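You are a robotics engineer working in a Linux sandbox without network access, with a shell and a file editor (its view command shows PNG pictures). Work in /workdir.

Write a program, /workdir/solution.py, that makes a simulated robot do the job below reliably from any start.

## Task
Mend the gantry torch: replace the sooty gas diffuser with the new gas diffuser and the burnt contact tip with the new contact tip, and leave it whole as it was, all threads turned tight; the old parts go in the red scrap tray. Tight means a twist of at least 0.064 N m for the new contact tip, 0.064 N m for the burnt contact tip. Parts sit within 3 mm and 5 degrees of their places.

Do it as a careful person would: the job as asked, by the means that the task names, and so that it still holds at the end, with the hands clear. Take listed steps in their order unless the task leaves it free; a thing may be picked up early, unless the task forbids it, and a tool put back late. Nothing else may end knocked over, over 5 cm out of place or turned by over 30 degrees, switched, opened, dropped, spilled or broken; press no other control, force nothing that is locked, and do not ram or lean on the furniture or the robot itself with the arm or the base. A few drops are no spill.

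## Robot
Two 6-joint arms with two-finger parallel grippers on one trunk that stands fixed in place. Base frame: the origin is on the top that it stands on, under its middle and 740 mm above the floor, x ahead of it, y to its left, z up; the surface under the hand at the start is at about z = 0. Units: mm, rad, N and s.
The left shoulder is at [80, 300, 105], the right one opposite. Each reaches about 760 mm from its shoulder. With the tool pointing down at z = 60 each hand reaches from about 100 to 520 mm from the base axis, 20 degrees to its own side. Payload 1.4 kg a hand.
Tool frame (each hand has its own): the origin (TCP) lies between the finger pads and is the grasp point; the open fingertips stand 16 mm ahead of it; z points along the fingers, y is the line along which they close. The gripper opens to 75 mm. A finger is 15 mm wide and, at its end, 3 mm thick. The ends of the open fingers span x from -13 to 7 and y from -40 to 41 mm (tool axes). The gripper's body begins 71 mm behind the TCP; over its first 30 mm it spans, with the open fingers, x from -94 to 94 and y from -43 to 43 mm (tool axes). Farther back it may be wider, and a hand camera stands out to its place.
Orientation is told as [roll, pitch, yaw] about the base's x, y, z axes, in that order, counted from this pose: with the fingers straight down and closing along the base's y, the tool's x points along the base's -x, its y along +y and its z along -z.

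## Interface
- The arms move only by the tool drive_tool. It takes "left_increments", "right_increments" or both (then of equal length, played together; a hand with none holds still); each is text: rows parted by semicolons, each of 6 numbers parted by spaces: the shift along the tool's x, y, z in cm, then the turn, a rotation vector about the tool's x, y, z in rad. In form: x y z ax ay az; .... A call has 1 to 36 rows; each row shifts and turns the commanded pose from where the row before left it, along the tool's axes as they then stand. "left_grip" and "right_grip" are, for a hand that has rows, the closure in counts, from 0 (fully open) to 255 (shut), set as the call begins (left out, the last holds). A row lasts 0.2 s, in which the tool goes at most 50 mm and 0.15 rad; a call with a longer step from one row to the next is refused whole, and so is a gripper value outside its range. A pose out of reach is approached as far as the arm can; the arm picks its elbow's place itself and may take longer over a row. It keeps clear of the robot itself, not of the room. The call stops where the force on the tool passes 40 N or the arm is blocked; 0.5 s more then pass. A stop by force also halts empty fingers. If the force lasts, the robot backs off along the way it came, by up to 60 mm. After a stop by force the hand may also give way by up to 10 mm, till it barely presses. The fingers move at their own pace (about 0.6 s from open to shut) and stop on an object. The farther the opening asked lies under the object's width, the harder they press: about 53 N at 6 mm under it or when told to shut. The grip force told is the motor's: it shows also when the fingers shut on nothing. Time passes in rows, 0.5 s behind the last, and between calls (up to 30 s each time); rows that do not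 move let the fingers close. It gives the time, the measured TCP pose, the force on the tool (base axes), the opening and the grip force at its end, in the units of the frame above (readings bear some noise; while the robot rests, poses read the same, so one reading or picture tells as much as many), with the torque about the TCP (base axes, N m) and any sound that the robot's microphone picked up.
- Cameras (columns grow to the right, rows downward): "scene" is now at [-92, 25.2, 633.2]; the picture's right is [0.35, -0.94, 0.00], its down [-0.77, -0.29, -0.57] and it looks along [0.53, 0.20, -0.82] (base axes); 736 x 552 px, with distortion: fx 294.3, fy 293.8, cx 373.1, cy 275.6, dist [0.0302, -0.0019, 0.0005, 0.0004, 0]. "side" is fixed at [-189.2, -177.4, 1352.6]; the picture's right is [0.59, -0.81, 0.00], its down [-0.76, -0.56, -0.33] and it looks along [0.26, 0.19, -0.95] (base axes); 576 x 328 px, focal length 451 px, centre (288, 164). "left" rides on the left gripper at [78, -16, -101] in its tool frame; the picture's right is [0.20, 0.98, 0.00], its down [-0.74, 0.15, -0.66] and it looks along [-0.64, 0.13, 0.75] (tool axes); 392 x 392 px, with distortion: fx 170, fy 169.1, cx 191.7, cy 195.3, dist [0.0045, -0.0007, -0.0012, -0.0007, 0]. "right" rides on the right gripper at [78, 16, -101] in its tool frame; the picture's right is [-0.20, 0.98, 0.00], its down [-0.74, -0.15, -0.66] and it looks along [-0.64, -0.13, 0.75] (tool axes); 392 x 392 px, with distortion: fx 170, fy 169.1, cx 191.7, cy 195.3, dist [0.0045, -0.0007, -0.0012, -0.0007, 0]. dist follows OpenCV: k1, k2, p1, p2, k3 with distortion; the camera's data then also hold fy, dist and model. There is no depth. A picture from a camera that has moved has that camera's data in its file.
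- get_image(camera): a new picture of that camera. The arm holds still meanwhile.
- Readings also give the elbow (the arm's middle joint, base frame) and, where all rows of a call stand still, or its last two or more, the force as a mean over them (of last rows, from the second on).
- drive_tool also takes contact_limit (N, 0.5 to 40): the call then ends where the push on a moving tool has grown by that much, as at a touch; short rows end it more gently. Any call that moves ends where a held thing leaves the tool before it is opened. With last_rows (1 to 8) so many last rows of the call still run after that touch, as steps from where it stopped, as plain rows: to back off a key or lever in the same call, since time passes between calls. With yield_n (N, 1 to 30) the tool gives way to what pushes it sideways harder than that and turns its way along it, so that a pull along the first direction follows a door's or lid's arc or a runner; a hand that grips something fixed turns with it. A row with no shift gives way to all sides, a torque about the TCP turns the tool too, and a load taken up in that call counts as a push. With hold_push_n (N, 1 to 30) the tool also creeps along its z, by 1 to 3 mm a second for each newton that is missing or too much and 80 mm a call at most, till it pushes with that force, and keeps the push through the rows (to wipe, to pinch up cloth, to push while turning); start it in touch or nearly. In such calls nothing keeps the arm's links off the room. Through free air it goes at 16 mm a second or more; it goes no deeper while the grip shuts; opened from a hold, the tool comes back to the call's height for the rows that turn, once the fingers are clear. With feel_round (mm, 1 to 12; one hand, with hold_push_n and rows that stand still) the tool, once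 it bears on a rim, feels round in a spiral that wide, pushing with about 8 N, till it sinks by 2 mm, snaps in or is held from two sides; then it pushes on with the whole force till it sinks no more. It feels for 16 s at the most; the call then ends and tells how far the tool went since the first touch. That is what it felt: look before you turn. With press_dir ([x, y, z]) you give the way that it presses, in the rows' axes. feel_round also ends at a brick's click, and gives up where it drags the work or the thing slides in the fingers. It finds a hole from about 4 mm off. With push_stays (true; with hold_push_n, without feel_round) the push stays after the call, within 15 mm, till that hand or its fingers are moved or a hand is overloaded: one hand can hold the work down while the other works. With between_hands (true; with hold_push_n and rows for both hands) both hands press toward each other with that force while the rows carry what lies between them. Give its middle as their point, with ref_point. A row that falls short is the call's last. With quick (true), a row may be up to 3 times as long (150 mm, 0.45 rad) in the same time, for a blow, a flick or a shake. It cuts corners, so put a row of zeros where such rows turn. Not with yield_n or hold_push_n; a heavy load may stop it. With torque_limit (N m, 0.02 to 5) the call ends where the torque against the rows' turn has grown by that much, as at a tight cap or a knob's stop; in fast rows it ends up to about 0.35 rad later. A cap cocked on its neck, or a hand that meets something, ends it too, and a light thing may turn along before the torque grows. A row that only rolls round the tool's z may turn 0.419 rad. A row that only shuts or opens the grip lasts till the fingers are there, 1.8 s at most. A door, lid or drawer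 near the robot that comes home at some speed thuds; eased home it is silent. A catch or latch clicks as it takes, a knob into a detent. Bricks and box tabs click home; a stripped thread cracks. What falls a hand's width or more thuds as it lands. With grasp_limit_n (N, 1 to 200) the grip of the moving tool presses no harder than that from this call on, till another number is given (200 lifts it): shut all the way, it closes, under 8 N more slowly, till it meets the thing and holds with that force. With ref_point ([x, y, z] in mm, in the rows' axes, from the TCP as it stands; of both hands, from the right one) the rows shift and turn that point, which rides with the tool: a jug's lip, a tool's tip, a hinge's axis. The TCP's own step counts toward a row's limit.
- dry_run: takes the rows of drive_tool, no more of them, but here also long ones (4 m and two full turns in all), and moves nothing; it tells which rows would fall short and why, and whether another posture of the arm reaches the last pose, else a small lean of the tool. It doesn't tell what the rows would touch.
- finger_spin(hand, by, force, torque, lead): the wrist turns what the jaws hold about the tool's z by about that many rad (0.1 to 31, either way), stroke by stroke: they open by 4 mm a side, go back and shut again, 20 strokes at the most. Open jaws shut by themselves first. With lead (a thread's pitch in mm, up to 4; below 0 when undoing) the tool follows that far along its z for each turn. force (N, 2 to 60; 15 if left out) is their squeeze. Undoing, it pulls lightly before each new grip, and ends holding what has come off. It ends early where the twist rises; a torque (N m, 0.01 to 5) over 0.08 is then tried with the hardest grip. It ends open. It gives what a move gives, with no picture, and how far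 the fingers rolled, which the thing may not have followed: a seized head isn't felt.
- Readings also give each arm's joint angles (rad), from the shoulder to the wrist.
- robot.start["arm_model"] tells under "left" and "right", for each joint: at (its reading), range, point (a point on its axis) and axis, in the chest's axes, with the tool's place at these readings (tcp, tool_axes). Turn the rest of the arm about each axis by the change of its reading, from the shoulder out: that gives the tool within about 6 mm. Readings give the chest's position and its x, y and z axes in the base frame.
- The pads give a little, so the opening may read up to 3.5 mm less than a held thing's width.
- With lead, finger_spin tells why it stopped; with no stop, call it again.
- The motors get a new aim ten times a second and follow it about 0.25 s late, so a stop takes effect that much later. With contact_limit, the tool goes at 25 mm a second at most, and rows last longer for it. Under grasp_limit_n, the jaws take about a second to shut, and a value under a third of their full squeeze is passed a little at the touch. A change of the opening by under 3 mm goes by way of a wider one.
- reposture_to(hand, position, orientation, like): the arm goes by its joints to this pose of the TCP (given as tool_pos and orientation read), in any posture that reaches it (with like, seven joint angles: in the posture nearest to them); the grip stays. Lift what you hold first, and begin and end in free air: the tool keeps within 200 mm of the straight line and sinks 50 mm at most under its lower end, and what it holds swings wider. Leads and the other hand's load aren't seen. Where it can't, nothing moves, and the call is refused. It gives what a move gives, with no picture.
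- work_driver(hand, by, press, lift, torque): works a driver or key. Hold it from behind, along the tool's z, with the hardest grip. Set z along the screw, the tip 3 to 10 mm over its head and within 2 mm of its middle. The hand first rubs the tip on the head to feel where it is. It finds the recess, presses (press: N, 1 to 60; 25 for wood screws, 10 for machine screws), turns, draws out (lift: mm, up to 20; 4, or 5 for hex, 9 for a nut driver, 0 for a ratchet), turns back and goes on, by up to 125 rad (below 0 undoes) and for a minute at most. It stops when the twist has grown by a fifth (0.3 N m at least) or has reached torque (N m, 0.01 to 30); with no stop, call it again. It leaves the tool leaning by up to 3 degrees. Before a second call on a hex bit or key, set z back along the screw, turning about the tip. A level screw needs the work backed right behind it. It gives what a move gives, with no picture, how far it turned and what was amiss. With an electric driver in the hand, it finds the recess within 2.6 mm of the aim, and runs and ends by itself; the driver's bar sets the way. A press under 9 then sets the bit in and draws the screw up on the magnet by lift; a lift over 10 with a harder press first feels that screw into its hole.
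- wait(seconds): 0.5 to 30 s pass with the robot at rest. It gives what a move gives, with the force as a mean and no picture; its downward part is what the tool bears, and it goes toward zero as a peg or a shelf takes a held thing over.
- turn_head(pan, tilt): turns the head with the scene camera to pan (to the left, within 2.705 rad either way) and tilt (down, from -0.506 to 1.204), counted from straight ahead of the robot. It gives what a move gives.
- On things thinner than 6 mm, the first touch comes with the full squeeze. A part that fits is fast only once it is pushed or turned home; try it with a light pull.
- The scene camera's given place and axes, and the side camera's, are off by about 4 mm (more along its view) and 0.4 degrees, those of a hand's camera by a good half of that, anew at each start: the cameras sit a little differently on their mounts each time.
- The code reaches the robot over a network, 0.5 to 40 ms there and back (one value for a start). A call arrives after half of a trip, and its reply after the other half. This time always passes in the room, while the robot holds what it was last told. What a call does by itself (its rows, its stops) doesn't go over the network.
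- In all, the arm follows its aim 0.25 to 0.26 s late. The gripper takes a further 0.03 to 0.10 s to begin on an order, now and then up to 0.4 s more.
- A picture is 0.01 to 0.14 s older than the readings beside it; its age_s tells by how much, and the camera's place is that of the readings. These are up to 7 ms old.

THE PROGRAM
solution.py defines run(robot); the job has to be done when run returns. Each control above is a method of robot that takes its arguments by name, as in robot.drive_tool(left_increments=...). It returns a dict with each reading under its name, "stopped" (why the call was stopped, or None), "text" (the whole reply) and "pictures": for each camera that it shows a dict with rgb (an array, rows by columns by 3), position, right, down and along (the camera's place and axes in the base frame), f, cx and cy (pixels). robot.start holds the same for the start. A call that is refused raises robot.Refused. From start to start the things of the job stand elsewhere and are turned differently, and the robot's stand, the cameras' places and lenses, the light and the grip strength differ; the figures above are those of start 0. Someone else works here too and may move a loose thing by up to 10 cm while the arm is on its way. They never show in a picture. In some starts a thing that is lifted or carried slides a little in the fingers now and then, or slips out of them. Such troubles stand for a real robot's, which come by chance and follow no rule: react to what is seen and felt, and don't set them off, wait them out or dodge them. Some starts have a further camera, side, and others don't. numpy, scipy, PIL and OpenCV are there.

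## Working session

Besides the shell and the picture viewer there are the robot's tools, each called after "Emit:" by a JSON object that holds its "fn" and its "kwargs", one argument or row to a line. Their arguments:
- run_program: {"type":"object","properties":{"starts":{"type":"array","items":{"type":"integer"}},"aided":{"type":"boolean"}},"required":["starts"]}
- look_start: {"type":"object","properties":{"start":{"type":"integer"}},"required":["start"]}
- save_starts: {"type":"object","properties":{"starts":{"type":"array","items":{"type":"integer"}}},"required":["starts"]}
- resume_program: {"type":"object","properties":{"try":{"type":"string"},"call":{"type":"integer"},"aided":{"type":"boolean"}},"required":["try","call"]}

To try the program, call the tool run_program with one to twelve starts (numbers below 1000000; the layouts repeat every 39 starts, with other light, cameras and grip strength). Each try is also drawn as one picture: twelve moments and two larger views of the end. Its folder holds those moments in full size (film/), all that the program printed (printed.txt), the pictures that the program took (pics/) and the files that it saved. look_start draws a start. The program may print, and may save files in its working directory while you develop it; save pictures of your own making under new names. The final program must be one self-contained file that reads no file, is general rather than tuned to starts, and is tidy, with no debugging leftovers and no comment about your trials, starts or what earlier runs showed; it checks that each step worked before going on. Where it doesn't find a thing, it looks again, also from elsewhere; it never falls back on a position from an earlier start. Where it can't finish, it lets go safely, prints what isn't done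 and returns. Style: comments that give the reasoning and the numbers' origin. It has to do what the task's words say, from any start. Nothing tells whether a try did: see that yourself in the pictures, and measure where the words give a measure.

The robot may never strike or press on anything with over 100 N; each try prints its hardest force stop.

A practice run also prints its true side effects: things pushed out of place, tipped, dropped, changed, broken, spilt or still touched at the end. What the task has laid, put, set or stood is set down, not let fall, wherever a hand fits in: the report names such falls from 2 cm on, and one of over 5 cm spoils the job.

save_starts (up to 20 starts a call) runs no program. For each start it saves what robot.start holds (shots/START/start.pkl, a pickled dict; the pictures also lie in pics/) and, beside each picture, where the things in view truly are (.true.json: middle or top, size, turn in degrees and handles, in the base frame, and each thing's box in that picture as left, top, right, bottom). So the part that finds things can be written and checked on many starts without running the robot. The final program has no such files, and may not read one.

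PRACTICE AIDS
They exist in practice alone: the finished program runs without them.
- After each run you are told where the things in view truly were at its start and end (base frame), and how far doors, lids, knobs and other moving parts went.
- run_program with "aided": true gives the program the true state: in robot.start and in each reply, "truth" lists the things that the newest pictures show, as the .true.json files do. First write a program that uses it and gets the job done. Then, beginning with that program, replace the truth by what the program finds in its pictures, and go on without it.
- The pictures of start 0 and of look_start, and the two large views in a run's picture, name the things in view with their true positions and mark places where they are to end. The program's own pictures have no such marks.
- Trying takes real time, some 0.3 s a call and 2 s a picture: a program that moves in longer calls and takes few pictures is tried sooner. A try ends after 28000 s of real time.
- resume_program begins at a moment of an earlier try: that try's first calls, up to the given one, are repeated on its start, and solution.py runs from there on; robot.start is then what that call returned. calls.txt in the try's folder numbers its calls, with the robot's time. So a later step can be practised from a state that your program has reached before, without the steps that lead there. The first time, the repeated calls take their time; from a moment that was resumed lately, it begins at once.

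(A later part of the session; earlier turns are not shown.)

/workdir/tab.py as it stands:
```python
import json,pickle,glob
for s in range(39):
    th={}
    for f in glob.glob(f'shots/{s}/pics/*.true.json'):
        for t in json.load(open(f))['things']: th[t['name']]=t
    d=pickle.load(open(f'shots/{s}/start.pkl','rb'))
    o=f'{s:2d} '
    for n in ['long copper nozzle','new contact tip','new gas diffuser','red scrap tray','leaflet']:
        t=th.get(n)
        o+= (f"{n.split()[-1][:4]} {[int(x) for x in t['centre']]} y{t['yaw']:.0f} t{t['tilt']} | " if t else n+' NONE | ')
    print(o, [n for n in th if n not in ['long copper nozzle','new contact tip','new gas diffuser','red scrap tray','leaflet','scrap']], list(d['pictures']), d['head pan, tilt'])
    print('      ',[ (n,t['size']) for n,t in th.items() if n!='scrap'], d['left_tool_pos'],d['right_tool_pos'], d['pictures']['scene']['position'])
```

```bash
cd /workdir; cat dev/vis.py; cat dev/cam.py; cat solution.py
```

```text
from base import *
import cv2
from scipy.ndimage import map_coordinates
UP=np.array([0,0,1.])
def unit(v): return v/(np.linalg.norm(v,axis=-1,keepdims=True)+1e-12)
class View:
    def __init__(s,pic):
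        s.rgb=pic['rgb'].astype(np.float32);s.f=np.array([pic['f'],pic.get('fy',pic['f'])]);s.c=np.array([pic['cx'],pic['cy']])-.5
        s.dist=np.array(pic.get('dist',np.zeros(5)),float);s.pos=np.array(pic['position'],float)
        u,_,v=np.linalg.svd(np.array([pic['right'],pic['down'],pic['along']],float).T);s.R=u@v
    def project(s,P):
        d=(np.asarray(P,float)-s.pos)@s.R;z=np.maximum(d[...,2],1.);x=np.clip(d[...,0]/z,-3,3);y=np.clip(d[...,1]/z,-3,3)
        k1,k2,p1,p2,k3=s.dist;r=x*x+y*y;g=1+k1*r+k2*r*r+k3*r**3
        return s.c+s.f*np.stack([x*g+2*p1*x*y+p2*(r+2*x*x),y*g+p1*(r+2*y*y)+2*p2*x*y],-1)
    def ray(s,uv):
        K=np.array([[s.f[0],0,s.c[0]],[0,s.f[1],s.c[1]],[0,0,1]]);uv=np.asarray(uv,float)
        xy=cv2.undistortPoints(uv.reshape(-1,1,2),K,s.dist).reshape(uv.shape)
        return np.concatenate([xy,np.ones(uv.shape[:-1]+(1,))],-1)@s.R.T
    def on_plane(s,uv,z):
        d=s.ray(uv);return s.pos+d*((z-s.pos[2])/d[...,2])[...,None]
    def inside(s,uv,m=3): return (uv.min(-1)>m)&(uv[...,0]<s.rgb.shape[1]-1-m)&(uv[...,1]<s.rgb.shape[0]-1-m)
    def colour(s,uv): return np.stack([map_coordinates(s.rgb[...,i],[uv[...,1],uv[...,0]],order=1,mode='nearest') for i in range(3)],-1)
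    def edges(s,P,T,O,reach,w=None):
        u=s.project(P);t=s.project(P+.1*T)-u;n=unit(t[:,::-1]*[1,-1]);n*=np.sign(np.sum(n*(s.project(P+.1*O)-u),1))[:,None]
        x=np.arange(-reach-1,reach+1.01,.25);c=s.colour(u[:,None]+x[None,:,None]*n[:,None]);g=c[:,8:]-c[:,:-8];x=x[4:-4]
        g=np.linalg.norm(g,axis=-1) if w is None else g@w
        i=np.argmax(g*np.exp(-.5*(x/reach)**2),1);peak=g[np.arange(len(P)),i]
        k=np.maximum(g-.5*peak[:,None],0)*(np.abs(x-x[i][:,None])<1.6);d=(k*x).sum(1)/(k.sum(1)+1e-9);m=u+d[:,None]*n
        return m,n,s.colour(m-2*n),s.colour(m+2*n),np.where(s.inside(m)&(np.abs(d)<reach-.3),peak,0)
def circle(c,r,n=12):
    t=np.arange(n)*2*np.pi/n;u=np.c_[np.cos(t),np.sin(t),0*t];return np.array(c)+r*u,np.cross(UP,u),u
def lathe(profile,eye,step=1.5,n=40):
    """silhouette of a turned solid on the z axis; profile (z,r) from bottom to top"""
    pr=np.array([(profile[0][0],0)]+list(profile)+[(profile[-1][0],0)],float);d=np.diff(pr,axis=0);nrm=unit(np.c_[-d[:,1],d[:,0]])
    rho,az=np.hypot(*eye[:2]),np.arctan2(eye[1],eye[0]);out=[]
    for (z,r),(dz,dr),(nz,nr) in zip(pr,d,nrm):
        if dz>.4:
            c=(nr*r+nz*(z-eye[2]))/(nr*rho)
            if abs(c)<1:
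                m=int(np.ceil(dz/step));t=(np.arange(m)[:,None]+.5)/m
                for a in (az+np.arccos(c),az-np.arccos(c)):
                    u=np.array([np.cos(a),np.sin(a),0]);g=dz*UP+dr*u
                    out.append((z*UP+r*u+t*g,np.tile(unit(g),(m,1)),np.tile(nr*u+nz*UP,(m,1))))
    for k in range(1,len(pr)-1):
        if d[k-1,0]*d[k,1]-d[k-1,1]*d[k,0]<0:
            P,T,U=circle((0,0,pr[k,0]),pr[k,1],max(12,int(2*np.pi*pr[k,1]/step)));a,b=[nr*U+nz*UP for nz,nr in nrm[k-1:k+1]]
            ok=np.sum(a*(eye-P),1)*np.sum(b*(eye-P),1)<0;out.append((P[ok],T[ok],(a+b)[ok]))
    P,T,O=[np.vstack(x) for x in zip(*out)];v=unit(eye-P);O=unit(O-v*np.sum(O*v,1)[:,None])
    return P,T,O
def in_lathe(profile,X):
    z,r=np.array(profile,float).T;return np.hypot(X[...,0],X[...,1])<np.interp(X[...,2],z,r,left=0,right=0)
def crosses(P,eye,solid,lo=1,hi=200):
    t=np.arange(lo,hi,1.5);return solid(P[:,None]+t[None,:,None]*unit(eye-P)[:,None]).any(1)
def solve(f,x,scale,prior,steps=4,eps=1e-3):
    """robust Gauss-Newton; prior(x) rows count in full"""
    for _ in range(steps):
        r,p=f(x),prior(x);E=np.eye(len(x))*eps
        J=np.array([(f(x+e)-r)/eps for e in E]).T;Jp=np.array([(prior(x+e)-p)/eps for e in E]).T
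        w=1/(1+(r/scale)**2)**1.5/scale**2;H=J.T@(J*w[:,None])
        x=x-np.linalg.solve(H+Jp.T@Jp,J.T@(w*r)+Jp.T@p)
    return x,H
G=dict(x=44.9,y0=-40.,y1=170.,zt=8.,sx=36.1,sy0=-31.3,sy1=161.,wr=5.65,wz=9.5,bx=16.1,by=102.1,bz=44.,br=6.3)
NOZZLE=[(65,14),(120,14),(141,11)]
def plate_outline(eye,g=G):
    out=[];C=np.array([(g['x'],g['y0']),(g['x'],g['y1']),(-g['x'],g['y1']),(-g['x'],g['y0'])])
    for k,(a,b) in enumerate(zip(C,np.roll(C,-1,0))):
        n=50 if k%2==0 else 24;t=np.r_[unit(b-a),0];o=np.cross(t,UP);z=0 if (eye[:2]-a)@o[:2]>0 else g['zt']
        out.append((np.c_[a+np.linspace(.02,.98,n)[:,None]*(b-a),np.full(n,z)],np.tile(t,(n,1)),np.tile(o,(n,1))))
    for c in [(a*g['sx'],y,g['wz'],g['wr']) for a in(1,-1) for y in(g['sy0'],g['sy1'])]+[(a*g['bx'],g['by'],g['bz'],g['br']) for a in(1,-1)]:
        P,T,U=circle(c[:3],c[3]);out.append((P,T,-U))
    return [np.vstack(x) for x in zip(*out)]
def torch_solid(top):
    def f(X):
        x,y,z=np.moveaxis(X,-1,0)
        return (np.hypot(x,y)<15)&(z>14)&(z<top)|(np.hypot(x,z-27)<np.where(y>122,17,13))&(y>0)&(y<165)|(np.abs(x)<25)&(y>79)&(y<125)&(z<42.5)
    return f
def blue(c): return c[...,2]>c[...,0]*1.25+6
def plate_edges(v,reach,top=141,g=G):
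    P,T,O=plate_outline(v.pos,g);m,n,ci,co,pk=v.edges(P,T,O,reach,np.array([1.,0,0]))
    ok=blue(ci)&(pk>20)&(co[:,0]>co[:,2]*.8)&~crosses(P,v.pos,torch_solid(top),3)
    return P[ok],m[ok],n[ok],ok
def aim(v,K=48):
    b=((v.rgb[...,2]>v.rgb[...,0]*1.4+10)&(v.rgb[...,2]>60)).astype(np.float32);best=None;R=v.R.copy();c=np.array([0,40,8.])
    pts=np.array([(x,y,z) for x in(-45,45) for y in(-40,170) for z in(0,8)],float);b=cv2.copyMakeBorder(b,K,K,K,K,0)
    for roll in (-.08,-.04,0,.04,.08):
        v.R=vr(unit(c-v.pos)*roll)@R;t=np.zeros(v.rgb.shape[:2],np.uint8);cv2.fillConvexPoly(t,cv2.convexHull(v.project(pts).round().astype(np.int32)),1)
        ring=cv2.dilate(t,np.ones((9,9)))-t;edge=t-cv2.erode(t,np.ones((9,9)))
        sc=cv2.matchTemplate(b,(.2*t+edge-1.5*ring).astype(np.float32),cv2.TM_CCORR)
        if best is None or sc.max()>best[0]:
            d=np.array(np.unravel_index(sc.argmax(),sc.shape))[::-1]-K
            best=sc.max(),vr(np.cross(unit(v.ray(v.project(c)+d)),unit(c-v.pos)))@v.R
    v.R=best[1]
def fit_plate(v,reaches=(8,6,4,3,2.5),top=141,g=G):
    p0,R0_=v.pos.copy(),v.R.copy();x=np.zeros(6)
    def put(x): v.pos=p0+x[:3];v.R=vr(x[3:]/300)@R0_
    for reach in reaches:
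        P,m,n,ok=plate_edges(v,reach,top,g)
        def f(x): put(x);return np.sum((v.project(P)-m)*n,1)
        x,H=solve(f,x,max(.4,(reach-2)/3),lambda x:x/8);put(x)
    return P,m,n,ok,f(x),H
from base import *
import cv2,json,glob
def camR(c):
    M=np.array([c['right'],c['down'],c['along']],float).T
    u,_,v=np.linalg.svd(M);return u@v
def proj(c,P,pos=None,R=None):
    pos=c['position'] if pos is None else pos;R=camR(c) if R is None else R
    d=(np.asarray(P,float)-pos)@R;x=d[...,0]/d[...,2];y=d[...,1]/d[...,2]
    k1,k2,p1,p2,k3=c.get('dist',np.zeros(5));r=x*x+y*y;g=1+k1*r+k2*r*r+k3*r**3
    return np.stack([c['cx']+c['f']*(x*g+2*p1*x*y+p2*(r+2*x*x)),c['cy']+c.get('fy',c['f'])*(y*g+p1*(r+2*y*y)+2*p2*x*y)],-1)
def start(s): return pickle.load(open(f'/workdir/shots/{s}/start.pkl','rb'))
def truth(s):
    th={}
    for f in glob.glob(f'/workdir/shots/{s}/pics/*.true.json'):
        for t in json.load(open(f))['things']: th[t['name']]=t
    return th
import sys;sys.path.insert(0,'/workdir/dev')
from base import *
def run(robot):
    L=[];t0=time.time()
    T={t['name']:np.array(t.get('centre',t.get('top'))) for t in robot.start['truth']}
    N=T['long copper nozzle']*[1,1,0]
    def pic(a,tag):
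        g=robot.get_image(camera=a.h);L.append(dict(h=a.h,tag=tag,N=N,q=a.q(),qc=a.qc.copy(),cam=a.h,pic=g['pictures'][a.h],n=len(a.log),r={k:v for k,v in a.r.items() if k!='pictures'}))
    a=Arm2(robot,'right')
    a.move((280,-290,150),orient(0,.2))
    a.move(N+(-20,-60,190),orient(.6,.35))
    a.move(N+(0,0,190),orient(.4,.35))
    for j in range(6):
        for d,n in ((1,4),(-1,9),(1,9)):
            for k in range(n):
                qc=a.qc.copy();q=a.q();qc[j]=q[j]+d*max(d*(qc[j]-q[j]),.75*a.band[j])+d*(0.004 if n>4 else 0.006);a.drive([qc]);pic(a,j)
        a.move(N+(0,0,190),orient(.4,.35))
    rng=np.random.default_rng(1)
    for i in range(24):
        while 1:
            p=np.array([rng.uniform(170,300),rng.uniform(-330,N[1]+30),rng.uniform(185,230)]);b=np.arctan2(N[1]+40-p[1],N[0]+60-p[0])
            R=orient(b+rng.uniform(-.5,.5),rng.uniform(.0,.6))@ry(0)@rx(rng.uniform(-.2,.2));q=ik('right',p,R)
            if q is not None and q[3]<1.4 and abs(q[5])<1.8 and np.hypot(p[0]-60,p[1]+300)>220:break
        a.move(p,R);pic(a,'w')
    pickle.dump((L,a.log),open('log.pkl','wb'));print(time.time()-t0)
```

```bash
cd /workdir; cat dev/ba3.py; cat dev/ba2g.py | head -120; cat dev/tab.py; python3 dev/tab.py; cat dev/crop.py dev/sheet.py
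```

```text
from vis import *
from plot import grid
ALL=pickle.load(open('L7.pkl','rb'));BAND=Arm2.band
from ba2g import grav
KN=np.array([65,120,141.]);NOZ=[(65,14),(120,14),(141,10.5)]
def nozzle_edges(v,reach):
    P,T,O=lathe(NOZ,v.pos,2.5);k=P[:,2]>67;P,T,O=P[k],T[k],O[k];m,n,ci,co,pk=v.edges(P,T,O,reach)
    ok=(pk>25)&(ci[:,0]>ci[:,2]*1.4);return P[ok],m[ok],n[ok]
G2={**G,'z0':0.,'dr0':0.,'dr1':0.,'dr2':0.}
keys=[k for k in G2]
sets=[]
for s in ALL:
    A=[l for i,l in enumerate(ALL[s][0]) if (l['tag']=='w' or i%22==0) and len(l['M'][0])>110]
    Rt=[fk('right',l['q']) for l in A]
    mp=np.mean([R.T@(l['pic']['position']-p) for l,(p,R) in zip(A,Rt)],0);mR=Rot.from_matrix([R.T@View(l['pic']).R for l,(p,R) in zip(A,Rt)]).mean().as_matrix()
    for l in A:l['g']=grav('right',l['q']);l['u']=np.zeros(6);l['Z']=nozzle_edges(l['v'],5)
    sets.append([A,mp,mR,None])
def run(sig,name):
  for S in sets:
    S[3]=np.zeros(len(sig))
    for l in S[0]:l['u']=np.zeros(6)
  g=np.array([G2[k] for k in keys]);nt=len(sig)
  def cam(x,u,l,mp,mR):
    q=l['q']+(u+x[:6]+l['g']*x[12:18]+np.clip((l['qc']-l['q'])/BAND,-1,1)*np.array([-3.4,-1.5,-.6,-.7,-2.1,-1.1]))/1e3;p,R=fk('right',q)
    p=p+R@x[6:9];R=vr(x[18:21]/1e3)@R@vr(x[9:12]/1e3);b=np.array([60,-300,65.]);Q=vr(x[24:27]/1e3)
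    return b+Q@(p+R@mp-b)-l['N']+x[21:24],Q@R@mR
  for it in range(5):
    H=np.zeros((3*nt+len(g),)*2);b=np.zeros(len(H));keep=[];tot=[]
    for si,(A,mp,mR,x) in enumerate(sets):
        idx=np.r_[si*nt+np.arange(nt),3*nt+np.arange(len(g))];H[idx[:nt],idx[:nt]]+=1/sig**2;b[idx[:nt]]+=x/sig**2
        for l in A:
            v=View(l['pic']);_,m,n,ok=l['M'][:4];eye=l['v'].pos;Z,mz,nz=l['Z'];m=np.r_[m,mz];n=np.r_[n,nz]
            def f(pos,R,P): v.pos,v.R=pos,R;return np.sum((v.project(P)-m)*n,1)
            def PG(g):
                g=dict(zip(keys,g));P=plate_outline(eye,g)[0][ok];P[P[:,2]==0,2]=g['z0']
                return np.r_[P,Z+unit(Z*[1,1,0])*np.interp(Z[:,2],KN,[g['dr0'],g['dr1'],g['dr2']])[:,None]]
            P=PG(g);pos,R=cam(x,l['u'],l,mp,mR);r=f(pos,R,P);e=1e-3
            Jc=np.array([(f(pos+d[:3],vr(d[3:]/1e3)@R,P)-r)/e for d in np.eye(6)*e]).T
            D=lambda c:np.r_[c[0]-pos,rv(c[1]@R.T)*1e3]/e
            Jx=Jc@np.array([D(cam(x+d,l['u'],l,mp,mR)) if sg>1e-3 else np.zeros(6) for d,sg in zip(np.eye(nt)*e,sig)]).T;Ju=Jc@np.array([D(cam(x,l['u']+d,l,mp,mR)) for d in np.eye(6)*e]).T
            Jg=np.array([(f(pos,R,PG(g+d))-r)/e for d in np.eye(len(g))*e]).T;J=np.c_[Jx,Jg]
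            w=(1/(1+(r/(.35 if it>1 else 5))**2)/.4**2)[:,None];Huu=Ju.T@(Ju*w)+np.eye(6)/1.2**2;Hux=Ju.T@(J*w);bu=Ju.T@(w[:,0]*r)+l['u']/1.2**2
            K=np.linalg.inv(Huu);H[np.ix_(idx,idx)]+=J.T@(J*w)-Hux.T@K@Hux;b[idx]+=J.T@(w[:,0]*r)-Hux.T@K@bu;keep.append((l,idx,K,Hux,bu));tot.append((np.mean(np.log1p((r/.35)**2)),l['u']**2));l['res']=(pos,R,Z,r[-len(Z):])
    H[3*nt:,3*nt:]+=np.eye(len(g))*.01
    d=-np.linalg.solve(H,b);g=g+d[3*nt:]
    for si,S in enumerate(sets):S[3][:]+=d[si*nt:si*nt+nt]
    for l,idx,K,Hux,bu in keep:l['u']=l['u']-K@(bu+Hux@d[idx])
  print('==',name,np.mean([t[0] for t in tot]).round(4),np.sqrt(np.mean([t[1] for t in tot],0)),dict(zip(keys,g.round(2).tolist())))
  for A,mp,mR,x in sets: print(' | '.join(n+' '+' '.join(f'{v:.1f}' for v in x[a:a+k]) for n,a,k in(('off',0,6),('tp',6,3),('tr',9,3),('flex',12,6),('wr',18,3),('bp',21,3),('br',24,3)) if sig[a:a+k].max()>.01))
z=1e-4
base=np.r_[[40]*6,[3]*3,[5]*3,[z,2,3,15,15,z],[z]*3,[20]*3,[z]*3]
run(base,'base')
s=base.copy();s[18:21]=20;run(s,'+wr')
s=base.copy();s[24:27]=20;run(s,'+br')
s=base.copy();s[24:27]=20;s[18:21]=20;s[9:12]=30;run(s,'+all')
Z=np.vstack([l['res'][2] for S in sets for l in S[0]]);r=np.concatenate([l['res'][3][:len(l['res'][2])] for S in sets for l in S[0]])
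print([(z,np.median(r[(Z[:,2]>=z)&(Z[:,2]<z+5)]).round(2)) for z in range(66,142,5)])
from base import *
def grav(h,q):
    p,R,F=fk(h,q,True);o=[f[0] for f in F]
    ms=[(1.5,(o[1]+o[2])/2,1),(1.0,(o[2]+o[3])/2,2),(.45,(o[3]+o[4])/2,3),(.4,o[4],4),(.7,o[4]+(R@R0)@[0,0,-70],5)]
    return np.array([sum(np.cross(c-o[j],[0,0,-9.81*m])@F[j][1] for m,c,k in ms if k>=j)/1e3 for j in range(6)])
import sys,cv2,numpy as np
# crop.py out scale gamma file:x:y:w:h ...
out,sc,g=sys.argv[1],float(sys.argv[2]),float(sys.argv[3]);T=[]
for a in sys.argv[4:]:
    f,x,y,w,h=a.split(':');x,y,w,h=map(int,(x,y,w,h))
    im=cv2.imread(f)[y:y+h,x:x+w];im=(255*(im/255.)**g).astype(np.uint8)
    T.append(cv2.resize(im,None,fx=sc,fy=sc,interpolation=cv2.INTER_CUBIC))
H=max(t.shape[0] for t in T)
cv2.imwrite(out,np.hstack([cv2.copyMakeBorder(t,0,H-t.shape[0],0,4,0) for t in T]))
import sys,glob,numpy as np,cv2,os
# usage: sheet.py out scale cols files...
out,sc,cols=sys.argv[1],float(sys.argv[2]),int(sys.argv[3]);T=[]
for f in sys.argv[4:]:
    im=cv2.imread(f);im=cv2.resize(im,None,fx=sc,fy=sc,interpolation=cv2.INTER_CUBIC if sc>1 else cv2.INTER_AREA)
    cv2.putText(im,os.path.basename(f)[:-4],(4,16),0,0.55,(0,255,255),1);T.append(im)
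H=max(t.shape[0] for t in T);W=max(t.shape[1] for t in T)
T=[cv2.copyMakeBorder(t,0,H-t.shape[0],0,W-t.shape[1],0) for t in T]
while len(T)%cols:T.append(T[0]*0)
cv2.imwrite(out,np.vstack([np.hstack(T[i:i+cols]) for i in range(0,len(T),cols)]))cat: dev/tab.py: No such file or directory
python3.13: can't open file '/workdir/dev/tab.py': [Errno 2] No such file or directory
```

```bash
cd /workdir; cat tab.py; python3 tab.py; cat shots/0/pics/000_scene.true.json | head -c 2500; cat dev/plot.py
```

```text
import json,pickle,glob
for s in range(39):
    th={}
    for f in glob.glob(f'shots/{s}/pics/*.true.json'):
        for t in json.load(open(f))['things']: th[t['name']]=t
    d=pickle.load(open(f'shots/{s}/start.pkl','rb'))
    o=f'{s:2d} '
    for n in ['long copper nozzle','new contact tip','new gas diffuser','red scrap tray','leaflet']:
        t=th.get(n)
        o+= (f"{n.split()[-1][:4]} {[int(x) for x in t['centre']]} y{t['yaw']:.0f} t{t['tilt']} | " if t else n+' NONE | ')
    print(o, [n for n in th if n not in ['long copper nozzle','new contact tip','new gas diffuser','red scrap tray','leaflet','scrap']], list(d['pictures']), d['head pan, tilt'])
    print('      ',[ (n,t['size']) for n,t in th.items() if n!='scrap'], d['left_tool_pos'],d['right_tool_pos'], d['pictures']['scene']['position'])
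 0 nozz [280, 60, 103] y-90 t0 | tip [310, -40, 23] y-57 t0 | diff [242, -202, 10] y155 t0 | tray [270, 360, 16] y-90 t0 | leaf [486, 87, 133] y-86 t0 |  [] ['scene', 'right', 'left', 'side'] [0.354, 0.965]
       [('new gas diffuser', [20.0, 20.0, 20.0]), ('new contact tip', [13.0, 11.0, 45.0]), ('long copper nozzle', [28.0, 28.0, 76.0]), ('red scrap tray', [130.0, 100.0, 32.0]), ('leaflet', [420.0, 193.0, 265.0])] [307.2, 292.8, 120.1] [400.7, -292.8, 121.9] [-92.   25.2 633.2]
 1 nozz [230, -90, 103] y-90 t0 | tip [305, -321, 6] y-100 t90 | diff [172, -250, 10] y-123 t0 | tray [220, 210, 16] y-90 t0 | leaf [454, -131, 133] y-100 t0 |  [] ['scene', 'right', 'left', 'side'] [-0.012, 1.038]
       [('new gas diffuser', [20.0, 20.0, 20.0]), ('new contact tip', [13.0, 11.0, 45.0]), ('long copper nozzle', [28.0, 28.0, 76.0]), ('leaflet', [420.0, 193.0, 265.0]), ('red scrap tray', [130.0, 100.0, 32.0])] [400.9, 293.4, 119.0] [307.9, -292.8, 125.9] [-92.1  -0.8 628.1]
 2 nozz [280, -40, 103] y-90 t0 | tip [316, -35, 31] y5 t0 | diff [110, -150, 10] y92 t0 | tray [270, 260, 16] y-90 t0 | leaf [491, 82, 133] y-96 t0 |  [] ['scene', 'right', 'left', 'side'] [0.515, 1.086]
       [('new gas diffuser', [20.0, 20.0, 20.0]), ('new contact tip', [13.0, 11.0, 45.0]), ('long copper nozzle', [28.0, 28.0, 76.0]), ('red scrap tray', [130.0, 100.0, 32.0]), ('leaflet', [420.0, 193.0, 265.0])] [397.9, 292.0, 117.1] [401.0, -292.3, 122.3] [-103.8   31.8  624.9]
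 3 nozz [280, -40, 103] y-90 t0 | tip [328, -123, 23] y144 t0 | diff [437, -233, 10] y-138 t0 | tray [270, 260, 16] y-90 t0 | leaf [448, 128, 133] y-86 t0 |  ['burnt contact tip'] ['scene', 'right', 'left', 'side'] [0.098, 0.983]
       [('new gas diffuser', [20.0, 20.0, 20.0]), ('new contact tip', [13.0, 11.0, 45.0]), ('long copper nozzle', [28.0, 28.0, 76.0]), ('burnt contact tip', [13.0, 11.0, 45.0]), ('red scrap tray', [130.0, 100.0, 32.0]), ('leaflet', [420.0, 193.0, 265.0])] [307.3, 293.2, 124.5] [399.2, -293.3, 122.5] [-88.9   7.  631.9]
 4 nozz [280, -140, 103] y-90 t0 | tip [169, -131, 6] y-56 t90 | diff [200, -356, 10] y-46 t0 | tray [270, 160, 16] y-90 t0 | leaf [464, -97, 133] y-94 t0 |  [] ['scene', 'right', 'left', 'side'] [-0.243, 1.049]
       [('new gas diffuser', [20.0, 20.0, 20.0]), ('new contact tip', [13.0, 11.0, 45.0]), ('long copper nozzle', [28.0, 28.0, 76.0]), ('red scrap tray', [130.0, 100.0, 32.0]), ('leaflet', [420.0, 193.0, 265.0])] [399.5, 291.6, 117.2] [306.7, -293.7, 124.5] [-94.8 -16.1 627.4]
 5 nozz [180, -140, 103] y-90 t0 | tip [139, -212, 23] y144 t0 | diff [109, -81, 10] y78 t0 | tray [170, 160, 16] y-90 t0 | leaf [417, -142, 133] y-88 t0 |  [] ['scene', 'right', 'left', 'side'] [-0.066, 1.093]
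       [('new gas diffuser', [20.0, 20.0, 20.0]), ('new contact tip', [13.0, 11.0, 45.0]), ('long copper nozzle', [28.0, 28.0, 76.0]), ('leaflet', [420.0, 193.0, 265.0]), ('red scrap tray', [130.0, 100.0, 32.0])] [399.0, 292.3, 117.7] [308.0, -292.8, 125.2] [-96.   -4.2 624.4]
 6 nozz [280, -140, 103] y-90 t0 | tip [283, -249, 23] y-56 t0 | diff [153, -72, 10] y-24 t0 | tray [270, 160, 16] y-90 t0 | leaf [512, 4, 133] y-105 t0 |  [] ['scene', 'right', 'left', 'side'] [0.026, 1.063]
       [('new gas diffuser', [20.0, 20.0, 20.0]), ('new contact tip', [13.0, 11.0, 45.0]), ('long copper nozzle', [28.0, 28.0, 76.0]), ('red scrap tray', [130.0, 100.0, 32.0]), ('leaflet', [420.0, 193.0, 265.0])] [399.7, 291.8, 116.4] [398.5, -293.2, 122.9] [-93.8   1.8 626.5]
 7 nozz [280, -40, 103] y-90 t0 | tip [205, -191, 23] y-125 t0 | diff [307, -144, 10] y17 t0 | tray [270, 260, 16] y-90 t0 | leaf [515, -33, 133] y-89 t0 |  ['burnt contact tip'] ['scene', 'right', 'left', 'side'] [0.103, 1.018]
       [('new gas diffuser', [20.0, 20.0, 20.0]), ('new contact tip', [13.0, 11.0, 45.0]), ('long copper nozzle', [28.0, 28.0, 76.0]), ('burnt contact tip', [13.0, 11.0, 45.0]), ('red scrap tray', [130.0, 100.0, 32.0]), ('leaflet', [420.0, 193.0, 265.0])] [398.4, 292.0, 115.2] [399.4, -291.8, 122.8] [-91.1   7.  629.5]
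 8 nozz [280, 10, 103] y-90 t0 | tip [354, -201, 6] y83 t90 | diff [223, -197, 10] y116 t0 | tray [270, 310, 16] y-90 t0 | leaf [497, 66, 133] y-78 t0 |  ['burnt contact tip'] ['scene', 'right', 'left', 'side'] [0.098, 1.007]
       [('new gas diffuser', [20.0, 20.0, 20.0]), ('new contact tip', [13.0, 11.0, 45.0]), ('long copper nozzle', [28.0, 28.0, 76.0]), ('burnt contact tip', [13.0, 11.0, 45.0]), ('red scrap tray', [130.0, 100.0, 32.0]), ('leaflet', [420.0, 193.0, 265.0])] [308.6, 292.4, 129.2] [400.0, -292.5, 123.6] [-90.5   6.8 630.2]
 9 nozz [280, -40, 103] y-90 t0 | tip [290, -189, 23] y-83 t0 | diff [112, -119, 10] y-53 t0 | tray [270, 260, 16] y-90 t0 | leaf [512, 71, 133] y-75 t0 |  ['burnt contact tip'] ['scene', 'right', 'left', 'side'] [0.14, 0.979]
       [('new gas diffuser', [20.0, 20.0, 20.0]), ('new contact tip', [13.0, 11.0, 45.0]), ('long copper nozzle', [28.0, 28.0, 76.0]), ('burnt contact tip', [13.0, 11.0, 45.0]), ('red scrap tray', [130.0, 100.0, 32.0]), ('leaflet', [420.0, 193.0, 265.0])] [307.6, 293.0, 125.8] [398.9, -293.3, 123.5] [-89.   10.  632.2]
10 nozz [280, -40, 103] y-90 t0 | tip [256, -132, 23] y15 t0 | diff [346, 76, 10] y73 t0 | tray [270, 260, 16] y-90 t0 | leaf [520, 88, 133] y-93 t0 |  [] ['scene', 'right', 'left', 'side'] [0.232, 1.018]
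       [('new gas diffuser', [20.0, 20.0, 20.0]), ('new contact tip', [13.0, 11.0, 45.0]), ('long copper nozzle', [28.0, 28.0, 76.0]), ('red scrap tray', [130.0, 100.0, 32.0]), ('leaflet', [420.0, 193.0, 265.0])] [400.7, 292.6, 115.6] [400.1, -292.6, 123.0] [-92.7  16.  629.4]
11 nozz [230, 60, 103] y-90 t0 | tip [188, 23, 31] y29 t0 | diff [147, 128, 10] y130 t0 | tray [220, 360, 16] y-90 t0 | leaf [432, 59, 133] y-79 t0 |  ['burnt contact tip'] ['scene', 'right', 'left', 'side'] [0.574, 1.14]
       [('new gas diffuser', [20.0, 20.0, 20.0]), ('new contact tip', [13.0, 11.0, 45.0]), ('long copper nozzle', [28.0, 28.0, 76.0]), ('burnt contact tip', [13.0, 11.0, 45.0]), ('red scrap tray', [130.0, 100.0, 32.0]), ('leaflet', [420.0, 193.0, 265.0])] [299.4, 240.7, 127.3] [400.2, -292.5, 122.7] [-108.9   33.   621.6]
12 nozz [230, -140, 103] y-90 t0 | tip [176, -408, 23] y4 t0 | diff [91, -148, 10] y175 t0 | tray [220, 160, 16] y-90 t0 | leaf [459, -160, 133] y-85 t0 |  [] ['scene', 'right', 'left', 'side'] [-0.443, 1.201]
       [('new gas diffuser', [20.0, 20.0, 20.0]), ('new contact tip', [13.0, 11.0, 45.0]), ('long copper nozzle', [28.0, 28.0, 76.0]), ('leaflet', [420.0, 193.0, 265.0]), ('red scrap tray', [130.0, 100.0, 32.0])] [399.9, 292.1, 119.8] [306.7, -293.5, 124.5] [-109.1  -24.2  618.1]
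13 nozz [280, -40, 103] y-90 t0 | tip [304, -172, 23] y-103 t0 | diff [184, 42, 10] y38 t0 | tray [270, 260, 16] y-90 t0 | leaf [474, -77, 133] y-87 t0 |  [] ['scene', 'right', 'left', 'side'] [0.021, 1.1]
       [('new gas diffuser', [20.0, 20.0, 20.0]), ('new contact tip', [13.0, 11.0, 45.0]), ('long copper nozzle', [28.0, 28.0, 76.0]), ('red scrap tray', [130.0, 100.0, 32.0]), ('leaflet', [420.0, 193.0, 265.0])] [398.9, 292.7, 114.3] [306.8, -292.2, 124.9] [-96.3   1.3 624. ]
14 nozz [280, -40, 103] y-90 t0 | tip [126, -146, 23] y2 t0 | diff [251, -267, 10] y-85 t0 | tray [270, 260, 16] y-90 t0 | leaf [494, -65, 133] y-105 t0 |  [] ['scene', 'right', 'left', 'side'] [-0.042, 1.047]
       [('new gas diffuser', [20.0, 20.0, 20.0]), ('new contact tip', [13.0, 11.0, 45.0]), ('long copper nozzle', [28.0, 28.0, 76.0]), ('red scrap tray', [130.0, 100.0, 32.0]), ('leaflet', [420.0, 193.0, 265.0])] [400.9, 292.8, 117.2] [307.1, -293.8, 124.9] [-92.7  -2.8 627.5]
15 nozz [280, -40, 103] y-90 t0 | tip [379, -206, 23] y-18 t0 | diff [158, -36, 10] y58 t0 | tray [270, 260, 16] y-90 t0 | leaf [514, 21, 133] y-94 t0 |  ['burnt contact tip'] ['scene', 'right', 'left', 'side'] [0.211, 1.023]
       [('new gas diffuser', [20.0, 20.0, 20.0]), ('new contact tip', [13.0, 11.0, 45.0]), ('long copper nozzle', [28.0, 28.0, 76.0]), ('burnt contact tip', [13.0, 11.0, 45.0]), ('red scrap tray', [130.0, 100.0, 32.0]), ('leaflet', [420.0, 193.0, 265.0])] [398.7, 293.1, 115.8] [400.7, -293.4, 122.5] [-92.6  14.4 629.2]
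16 nozz [230, -140, 103] y-90 t0 | tip [140, -201, 23] y-16 t0 | diff [189, -250, 10] y-127 t0 | tray [220, 160, 16] y-90 t0 | leaf [459, -74, 133] y-91 t0 |  [] ['scene', 'right', 'left', 'side'] [-0.304, 1.096]
       [('new gas diffuser', [20.0, 20.0, 20.0]), ('new contact tip', [13.0, 11.0, 45.0]), ('long copper nozzle', [28.0, 28.0, 76.0]), ('red scrap tray', [130.0, 100.0, 32.0]), ('leaflet', [420.0, 193.0, 265.0])] [400.2, 292.5, 117.1] [307.9, -292.6, 124.3] [-99.  -19.1 624.3]
17 nozz [280, -90, 103] y-90 t0 | tip [245, -183, 23] y-164 t0 | diff [246, -266, 10] y17 t0 | tray [270, 210, 16] y-90 t0 | leaf [460, 33, 133] y-94 t0 |  ['burnt contact tip'] ['scene', 'right', 'left', 'side'] [-0.15, 1.068]
       [('new gas diffuser', [20.0, 20.0, 20.0]), ('new contact tip', [13.0, 11.0, 45.0]), ('long copper nozzle', [28.0, 28.0, 76.0]), ('burnt contact tip', [13.0, 11.0, 45.0]), ('red scrap tray', [130.0, 100.0, 32.0]), ('leaflet', [420.0, 193.0, 265.0])] [308.0, 292.6, 125.5] [400.7, -292.6, 122.0] [-94.9  -9.9 626.1]
18 nozz [280, -90, 103] y-90 t0 | tip [186, -28, 23] y-94 t0 | diff [147, 19, 10] y-36 t0 | tray [270, 210, 16] y-90 t0 | leaf [500, 43, 133] y-78 t0 |  [] ['scene', 'right', 'left', 'side'] [-0.082, 1.073]
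       [('new gas diffuser', [20.0, 20.0, 20.0]), ('new contact tip', [13.0, 11.0, 45.0]), ('long copper nozzle', [28.0, 28.0, 76.0]), ('red scrap tray', [130.0, 100.0, 32.0]), ('leaflet', [420.0, 193.0, 265.0])] [306.9, 293.8, 127.0] [400.1, -291.3, 122.8] [-94.8  -5.4 625.7]
19 nozz [280, -40, 103] y-90 t0 | tip [246, -114, 23] y-51 t0 | diff [227, -189, 10] y94 t0 | tray [270, 260, 16] y-90 t0 | leaf [482, 84, 133] y-78 t0 |  [] ['scene', 'right', 'left', 'side'] [-0.047, 0.951]
       [('new gas diffuser', [20.0, 20.0, 20.0]), ('new contact tip', [13.0, 11.0, 45.0]), ('long copper nozzle', [28.0, 28.0, 76.0]), ('red scrap tray', [130.0, 100.0, 32.0]), ('leaflet', [420.0, 193.0, 265.0])] [308.1, 293.6, 135.1] [399.6, -292.4, 122.6] [-86.8  -3.4 634.2]
20 nozz [280, -140, 103] y-90 t0 | tip [366, -35, 23] y51 t0 | diff [260, -217, 10] y142 t0 | tray [270, 160, 16] y-90 t0 | leaf [507, -99, 133] y-87 t0 |  [] ['scene', 'right', 'left', 'side'] [0.218, 0.962]
       [('new gas diffuser', [20.0, 20.0, 20.0]), ('new contact tip', [13.0, 11.0, 45.0]), ('long copper nozzle', [28.0, 28.0, 76.0]), ('red scrap tray', [130.0, 100.0, 32.0]), ('leaflet', [420.0, 193.0, 265.0])] [400.1, 291.7, 117.5] [399.0, -292.2, 123.7] [-89.   15.8 633.5]
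21 nozz [280, 10, 103] y-90 t0 | tip [347, -121, 23] y115 t0 | diff [147, 83, 10] y8 t0 | tray [270, 310, 16] y-90 t0 | leaf [503, 37, 133] y-83 t0 |  [] ['scene', 'right', 'left', 'side'] [0.199, 1.044]
       [('new gas diffuser', [20.0, 20.0, 20.0]), ('new contact tip', [13.0, 11.0, 45.0]), ('long copper nozzle', [28.0, 28.0, 76.0]), ('red scrap tray', [130.0, 100.0, 32.0]), ('leaflet', [420.0, 193.0, 265.0])] [306.5, 292.9, 116.5] [399.1, -293.1, 122.9] [-93.9  13.4 627.7]
22 nozz [280, 60, 103] y-90 t0 | tip [116, -100, 23] y-72 t0 | diff [152, -9, 10] y5 t0 | tray [270, 360, 16] y-90 t0 | leaf [530, 123, 133] y-103 t0 |  [] ['scene', 'right', 'left', 'side'] [0.115, 0.923]
       [('new gas diffuser', [20.0, 20.0, 20.0]), ('new contact tip', [13.0, 11.0, 45.0]), ('long copper nozzle', [28.0, 28.0, 76.0]), ('red scrap tray', [130.0, 100.0, 32.0]), ('leaflet', [420.0, 193.0, 265.0])] [400.0, 293.2, 114.9] [399.6, -293.0, 122.5] [-85.5   8.6 636.4]
23 nozz [230, 110, 103] y-90 t0 | tip [142, -194, 23] y112 t0 | diff [120, 7, 10] y32 t0 | tray [220, 410, 16] y-90 t0 | leaf [433, 112, 133] y-92 t0 |  [] ['scene', 'right', 'left', 'side'] [0.422, 1.091]
       [('new gas diffuser', [20.0, 20.0, 20.0]), ('new contact tip', [13.0, 11.0, 45.0]), ('long copper nozzle', [28.0, 28.0, 76.0]), ('red scrap tray', [130.0, 100.0, 32.0]), ('leaflet', [420.0, 193.0, 265.0])] [308.5, 292.8, 141.8] [399.5, -291.8, 123.1] [-101.3   26.4  624.6]
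24 nozz [280, -40, 103] y-90 t0 | tip [119, 19, 23] y94 t0 | diff [217, -117, 10] y46 t0 | tray [270, 260, 16] y-90 t0 | leaf [438, 74, 133] y-89 t0 |  [] ['scene', 'right', 'left', 'side'] [0.358, 1.176]
       [('new gas diffuser', [20.0, 20.0, 20.0]), ('new contact tip', [13.0, 11.0, 45.0]), ('long copper nozzle', [28.0, 28.0, 76.0]), ('red scrap tray', [130.0, 100.0, 32.0]), ('leaflet', [420.0, 193.0, 265.0])] [307.6, 292.5, 130.5] [400.1, -291.8, 122.1] [-105.5   20.3  619.4]
25 nozz [280, -140, 103] y-90 t0 | tip [278, -232, 23] y36 t0 | diff [96, -139, 10] y133 t0 | tray [270, 160, 16] y-90 t0 | leaf [498, -192, 133] y-93 t0 |  [] ['scene', 'right', 'left', 'side'] [0.29, 1.201]
       [('new gas diffuser', [20.0, 20.0, 20.0]), ('new contact tip', [13.0, 11.0, 45.0]), ('long copper nozzle', [28.0, 28.0, 76.0]), ('leaflet', [420.0, 193.0, 265.0]), ('red scrap tray', [130.0, 100.0, 32.0])] [399.1, 292.6, 123.3] [396.6, -291.8, 126.2] [-106.    16.2  618. ]
26 nozz [280, -40, 103] y-90 t0 | tip [345, -128, 23] y40 t0 | diff [250, -188, 10] y108 t0 | tray [270, 260, 16] y-90 t0 | leaf [519, -14, 133] y-95 t0 |  ['burnt contact tip'] ['scene', 'right', 'left', 'side'] [-0.15, 0.866]
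       [('new gas diffuser', [20.0, 20.0, 20.0]), ('new contact tip', [13.0, 11.0, 45.0]), ('long copper nozzle', [28.0, 28.0, 76.0]), ('burnt contact tip', [13.0, 11.0, 45.0]), ('red scrap tray', [130.0, 100.0, 32.0]), ('leaflet', [420.0, 193.0, 265.0])] [400.2, 292.1, 113.6] [400.7, -292.2, 122.2] [-82.7 -11.6 640.7]
27 nozz [280, -40, 103] y-90 t0 | tip [238, -217, 23] y-18 t0 | diff [357, -194, 10] y85 t0 | tray [270, 260, 16] y-90 t0 | leaf [507, 95, 133] y-100 t0 |  ['burnt contact tip'] ['scene', 'right', 'left', 'side'] [0.054, 0.988]
       [('new gas diffuser', [20.0, 20.0, 20.0]), ('new contact tip', [13.0, 11.0, 45.0]), ('long copper nozzle', [28.0, 28.0, 76.0]), ('burnt contact tip', [13.0, 11.0, 45.0]), ('red scrap tray', [130.0, 100.0, 32.0]), ('leaflet', [420.0, 193.0, 265.0])] [399.6, 292.0, 106.1] [399.9, -293.2, 124.2] [-89.1   3.8 631.5]
28 nozz [280, -140, 103] y-90 t0 | tip [151, -186, 23] y-91 t0 | diff [212, -221, 10] y74 t0 | tray [270, 160, 16] y-90 t0 | leaf [509, -9, 133] y-88 t0 |  ['burnt contact tip'] ['scene', 'right', 'left', 'side'] [0.19, 1.166]
       [('new gas diffuser', [20.0, 20.0, 20.0]), ('new contact tip', [13.0, 11.0, 45.0]), ('long copper nozzle', [28.0, 28.0, 76.0]), ('burnt contact tip', [13.0, 11.0, 45.0]), ('red scrap tray', [130.0, 100.0, 32.0]), ('leaflet', [420.0, 193.0, 265.0])] [399.1, 291.7, 111.9] [398.0, -293.1, 127.1] [-102.1   11.1  620. ]
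29 nozz [280, 60, 103] y-90 t0 | tip [172, 68, 23] y-157 t0 | diff [206, 3, 10] y163 t0 | tray [270, 360, 16] y-90 t0 | leaf [494, 117, 133] y-108 t0 |  [] ['scene', 'right', 'left', 'side'] [0.403, 1.004]
       [('new gas diffuser', [20.0, 20.0, 20.0]), ('new contact tip', [13.0, 11.0, 45.0]), ('long copper nozzle', [28.0, 28.0, 76.0]), ('red scrap tray', [130.0, 100.0, 32.0]), ('leaflet', [420.0, 193.0, 265.0])] [399.3, 292.3, 116.5] [397.8, -293.5, 127.0] [-95.5  27.6 630.5]
30 nozz [280, -140, 103] y-90 t0 | tip [241, -206, 23] y-5 t0 | diff [196, -216, 10] y108 t0 | tray [270, 160, 16] y-90 t0 | leaf [504, -181, 133] y-72 t0 |  [] ['scene', 'right', 'left', 'side'] [-0.14, 1.07]
       [('new gas diffuser', [20.0, 20.0, 20.0]), ('new contact tip', [13.0, 11.0, 45.0]), ('long copper nozzle', [28.0, 28.0, 76.0]), ('leaflet', [420.0, 193.0, 265.0]), ('red scrap tray', [130.0, 100.0, 32.0])] [398.9, 291.7, 115.9] [399.4, -292.0, 122.8] [-94.8  -9.2 626. ]
31 nozz [280, 60, 103] y-90 t0 | tip [281, -12, 23] y32 t0 | diff [179, -236, 10] y7 t0 | tray [270, 360, 16] y-90 t0 | leaf [442, 92, 133] y-89 t0 |  [] ['scene', 'right', 'left', 'side'] [0.105, 1.025]
       [('new gas diffuser', [20.0, 20.0, 20.0]), ('new contact tip', [13.0, 11.0, 45.0]), ('long copper nozzle', [28.0, 28.0, 76.0]), ('red scrap tray', [130.0, 100.0, 32.0]), ('leaflet', [420.0, 193.0, 265.0])] [308.8, 292.7, 118.0] [399.8, -292.0, 122.2] [-91.6   7.2 629.1]
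32 nozz [280, -40, 103] y-90 t0 | tip [175, -7, 23] y-3 t0 | diff [236, -255, 10] y18 t0 | tray [270, 260, 16] y-90 t0 | leaf [495, 74, 133] y-103 t0 |  [] ['scene', 'right', 'left', 'side'] [0.005, 1.026]
       [('new gas diffuser', [20.0, 20.0, 20.0]), ('new contact tip', [13.0, 11.0, 45.0]), ('long copper nozzle', [28.0, 28.0, 76.0]), ('red scrap tray', [130.0, 100.0, 32.0]), ('leaflet', [420.0, 193.0, 265.0])] [396.6, 291.8, 117.2] [400.6, -292.7, 122.7] [-9.140e+01  4.000e-01  6.289e+02]
33 nozz [180, -40, 103] y-90 t0 | tip [31, -119, 23] y-138 t0 | diff [118, -148, 10] y-20 t0 | tray [170, 260, 16] y-90 t0 | leaf [377, 46, 133] y-90 t0 |  ['burnt contact tip'] ['scene', 'right', 'left', 'side'] [0.124, 1.189]
       [('new gas diffuser', [20.0, 20.0, 20.0]), ('new contact tip', [13.0, 11.0, 45.0]), ('long copper nozzle', [28.0, 28.0, 76.0]), ('burnt contact tip', [13.0, 11.0, 45.0]), ('leaflet', [420.0, 193.0, 265.0]), ('red scrap tray', [130.0, 100.0, 32.0])] [399.4, 295.2, 120.8] [399.8, -293.4, 123.4] [-103.2    7.1  618.6]
34 nozz [280, -40, 103] y-90 t0 | tip [352, 18, 23] y-160 t0 | diff [328, -175, 10] y-65 t0 | tray [270, 260, 16] y-90 t0 | leaf [517, -22, 133] y-77 t0 |  [] ['scene', 'right', 'left', 'side'] [0.291, 0.784]
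       [('new gas diffuser', [20.0, 20.0, 20.0]), ('new contact tip', [13.0, 11.0, 45.0]), ('long copper nozzle', [28.0, 28.0, 76.0]), ('red scrap tray', [130.0, 100.0, 32.0]), ('leaflet', [420.0, 193.0, 265.0])] [398.7, 291.4, 115.1] [400.1, -292.7, 122.4] [-81.2  23.7 647.4]
35 nozz [280, -140, 103] y-90 t0 | tip [261, -144, 31] y-171 t0 | diff [293, -234, 10] y-131 t0 | tray [270, 160, 16] y-90 t0 | leaf [515, -10, 133] y-81 t0 |  [] ['scene', 'right', 'left', 'side'] [-0.173, 0.944]
       [('new gas diffuser', [20.0, 20.0, 20.0]), ('new contact tip', [13.0, 11.0, 45.0]), ('long copper nozzle', [28.0, 28.0, 76.0]), ('red scrap tray', [130.0, 100.0, 32.0]), ('leaflet', [420.0, 193.0, 265.0])] [398.2, 291.7, 115.5] [400.3, -291.9, 122.9] [-87.4 -12.7 634.7]
36 nozz [280, -40, 103] y-90 t0 | tip [256, -231, 23] y104 t0 | diff [146, -40, 10] y-111 t0 | tray [270, 260, 16] y-90 t0 | leaf [519, 70, 133] y-99 t0 |  [] ['scene', 'right', 'left', 'side'] [0.066, 0.902]
       [('new gas diffuser', [20.0, 20.0, 20.0]), ('new contact tip', [13.0, 11.0, 45.0]), ('long copper nozzle', [28.0, 28.0, 76.0]), ('red scrap tray', [130.0, 100.0, 32.0]), ('leaflet', [420.0, 193.0, 265.0])] [399.0, 291.3, 115.6] [398.9, -293.6, 122.8] [-83.2   5.1 636.9]
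37 nozz [280, -40, 103] y-90 t0 | tip [312, -187, 23] y-20 t0 | diff [352, -25, 10] y109 t0 | tray [270, 260, 16] y-90 t0 | leaf [515, 97, 133] y-88 t0 |  [] ['scene', 'right', 'left', 'side'] [0.326, 1.065]
       [('new gas diffuser', [20.0, 20.0, 20.0]), ('new contact tip', [13.0, 11.0, 45.0]), ('long copper nozzle', [28.0, 28.0, 76.0]), ('red scrap tray', [130.0, 100.0, 32.0]), ('leaflet', [420.0, 193.0, 265.0])] [400.0, 292.4, 117.6] [398.8, -292.6, 122.5] [-97.4  21.2 626.4]
38 nozz [230, 60, 103] y-90 t0 | tip [108, 24, 23] y23 t0 | diff [64, 69, 10] y-158 t0 | tray [220, 360, 16] y-90 t0 | leaf [438, 231, 133] y-78 t0 |  ['burnt contact tip'] ['scene', 'right', 'left', 'side'] [0.798, 1.082]
       [('new gas diffuser', [20.0, 20.0, 20.0]), ('new contact tip', [13.0, 11.0, 45.0]), ('long copper nozzle', [28.0, 28.0, 76.0]), ('burnt contact tip', [13.0, 11.0, 45.0]), ('leaflet', [420.0, 193.0, 265.0]), ('red scrap tray', [130.0, 100.0, 32.0])] [306.4, 293.3, 127.4] [400.5, -293.1, 122.2] [-114.6   46.4  625.2]
{"time_s": 0.0, "things": [{"name": "new gas diffuser", "centre": [242.0, -202.0, 10.0], "size": [20.0, 20.0, 20.0], "yaw": 155.0, "tilt": 0, "foot_top_z": [0.0, 20.0], "box": [520, 345, 534, 357]}, {"name": "new contact tip", "centre": [310.0, -40.0, 23.0], "size": [13.0, 11.0, 45.0], "yaw": -57.0, "tilt": 0, "foot_top_z": [0.0, 45.0], "box": [454, 294, 462, 305]}, {"name": "long copper nozzle", "centre": [280.0, 60.0, 103.0], "size": [28.0, 28.0, 76.0], "yaw": -90.0, "tilt": 0, "foot_top_z": [65.0, 141.0], "box": [410, 264, 426, 292]}, {"name": "scrap", "top": [270.0, 360.0, 4.0], "size": [124.0, 94.0], "yaw": -90.0}, {"name": "red scrap tray", "centre": [270.0, 360.0, 16.0], "size": [130.0, 100.0, 32.0], "yaw": -90.0, "tilt": 0, "foot_top_z": [0.0, 32.0],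 "box": [272, 243, 332, 291]}, {"name": "leaflet", "centre": [486.0, 87.0, 133.0], "size": [420.0, 193.0, 265.0], "yaw": -86.0, "tilt": 0, "foot_top_z": [0.0, 265.0], "box": [343, 124, 549, 284]}]}import numpy as np,cv2
def plot(series,W=520,H=340,title=''):
    im=np.full((H,W,3),255,np.uint8)
    X=np.concatenate([s[0] for s in series]);Y=np.concatenate([s[1] for s in series])
    x0,x1,y0,y1=X.min(),X.max(),Y.min(),Y.max();x1+=1e-9;y1+=1e-9
    f=lambda x,y:(int(50+(x-x0)/(x1-x0)*(W-60)),int(H-25-(y-y0)/(y1-y0)*(H-45)))
    for t in np.linspace(0,1,5):
        y=y0+t*(y1-y0);x=x0+t*(x1-x0)
        cv2.line(im,f(x0,y),f(x1,y),(220,220,220));cv2.putText(im,f'{y:.3g}',(0,f(x0,y)[1]),0,.38,(0,0,0))
        cv2.line(im,f(x,y0),f(x,y1),(220,220,220));cv2.putText(im,f'{x:.3g}',(f(x,y0)[0]-20,H-8),0,.38,(0,0,0))
    C=[(200,0,0),(0,0,200),(0,150,0),(0,150,200),(150,0,150),(0,0,0),(150,150,0)]
    for i,s in enumerate(series):
        P=[f(x,y) for x,y in zip(s[0],s[1])]
        if len(s)<3:
            for a,b in zip(P,P[1:]):cv2.line(im,a,b,C[i%7],1,cv2.LINE_AA)
        for a in P:cv2.circle(im,a,2,C[i%7],-1)
    cv2.putText(im,title,(60,14),0,.5,(0,0,0));return im
def grid(T,cols,out):
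    while len(T)%cols:T.append(T[0]*0)
    cv2.imwrite(out,np.vstack([np.hstack(T[i:i+cols]) for i in range(0,len(T),cols)]))
```

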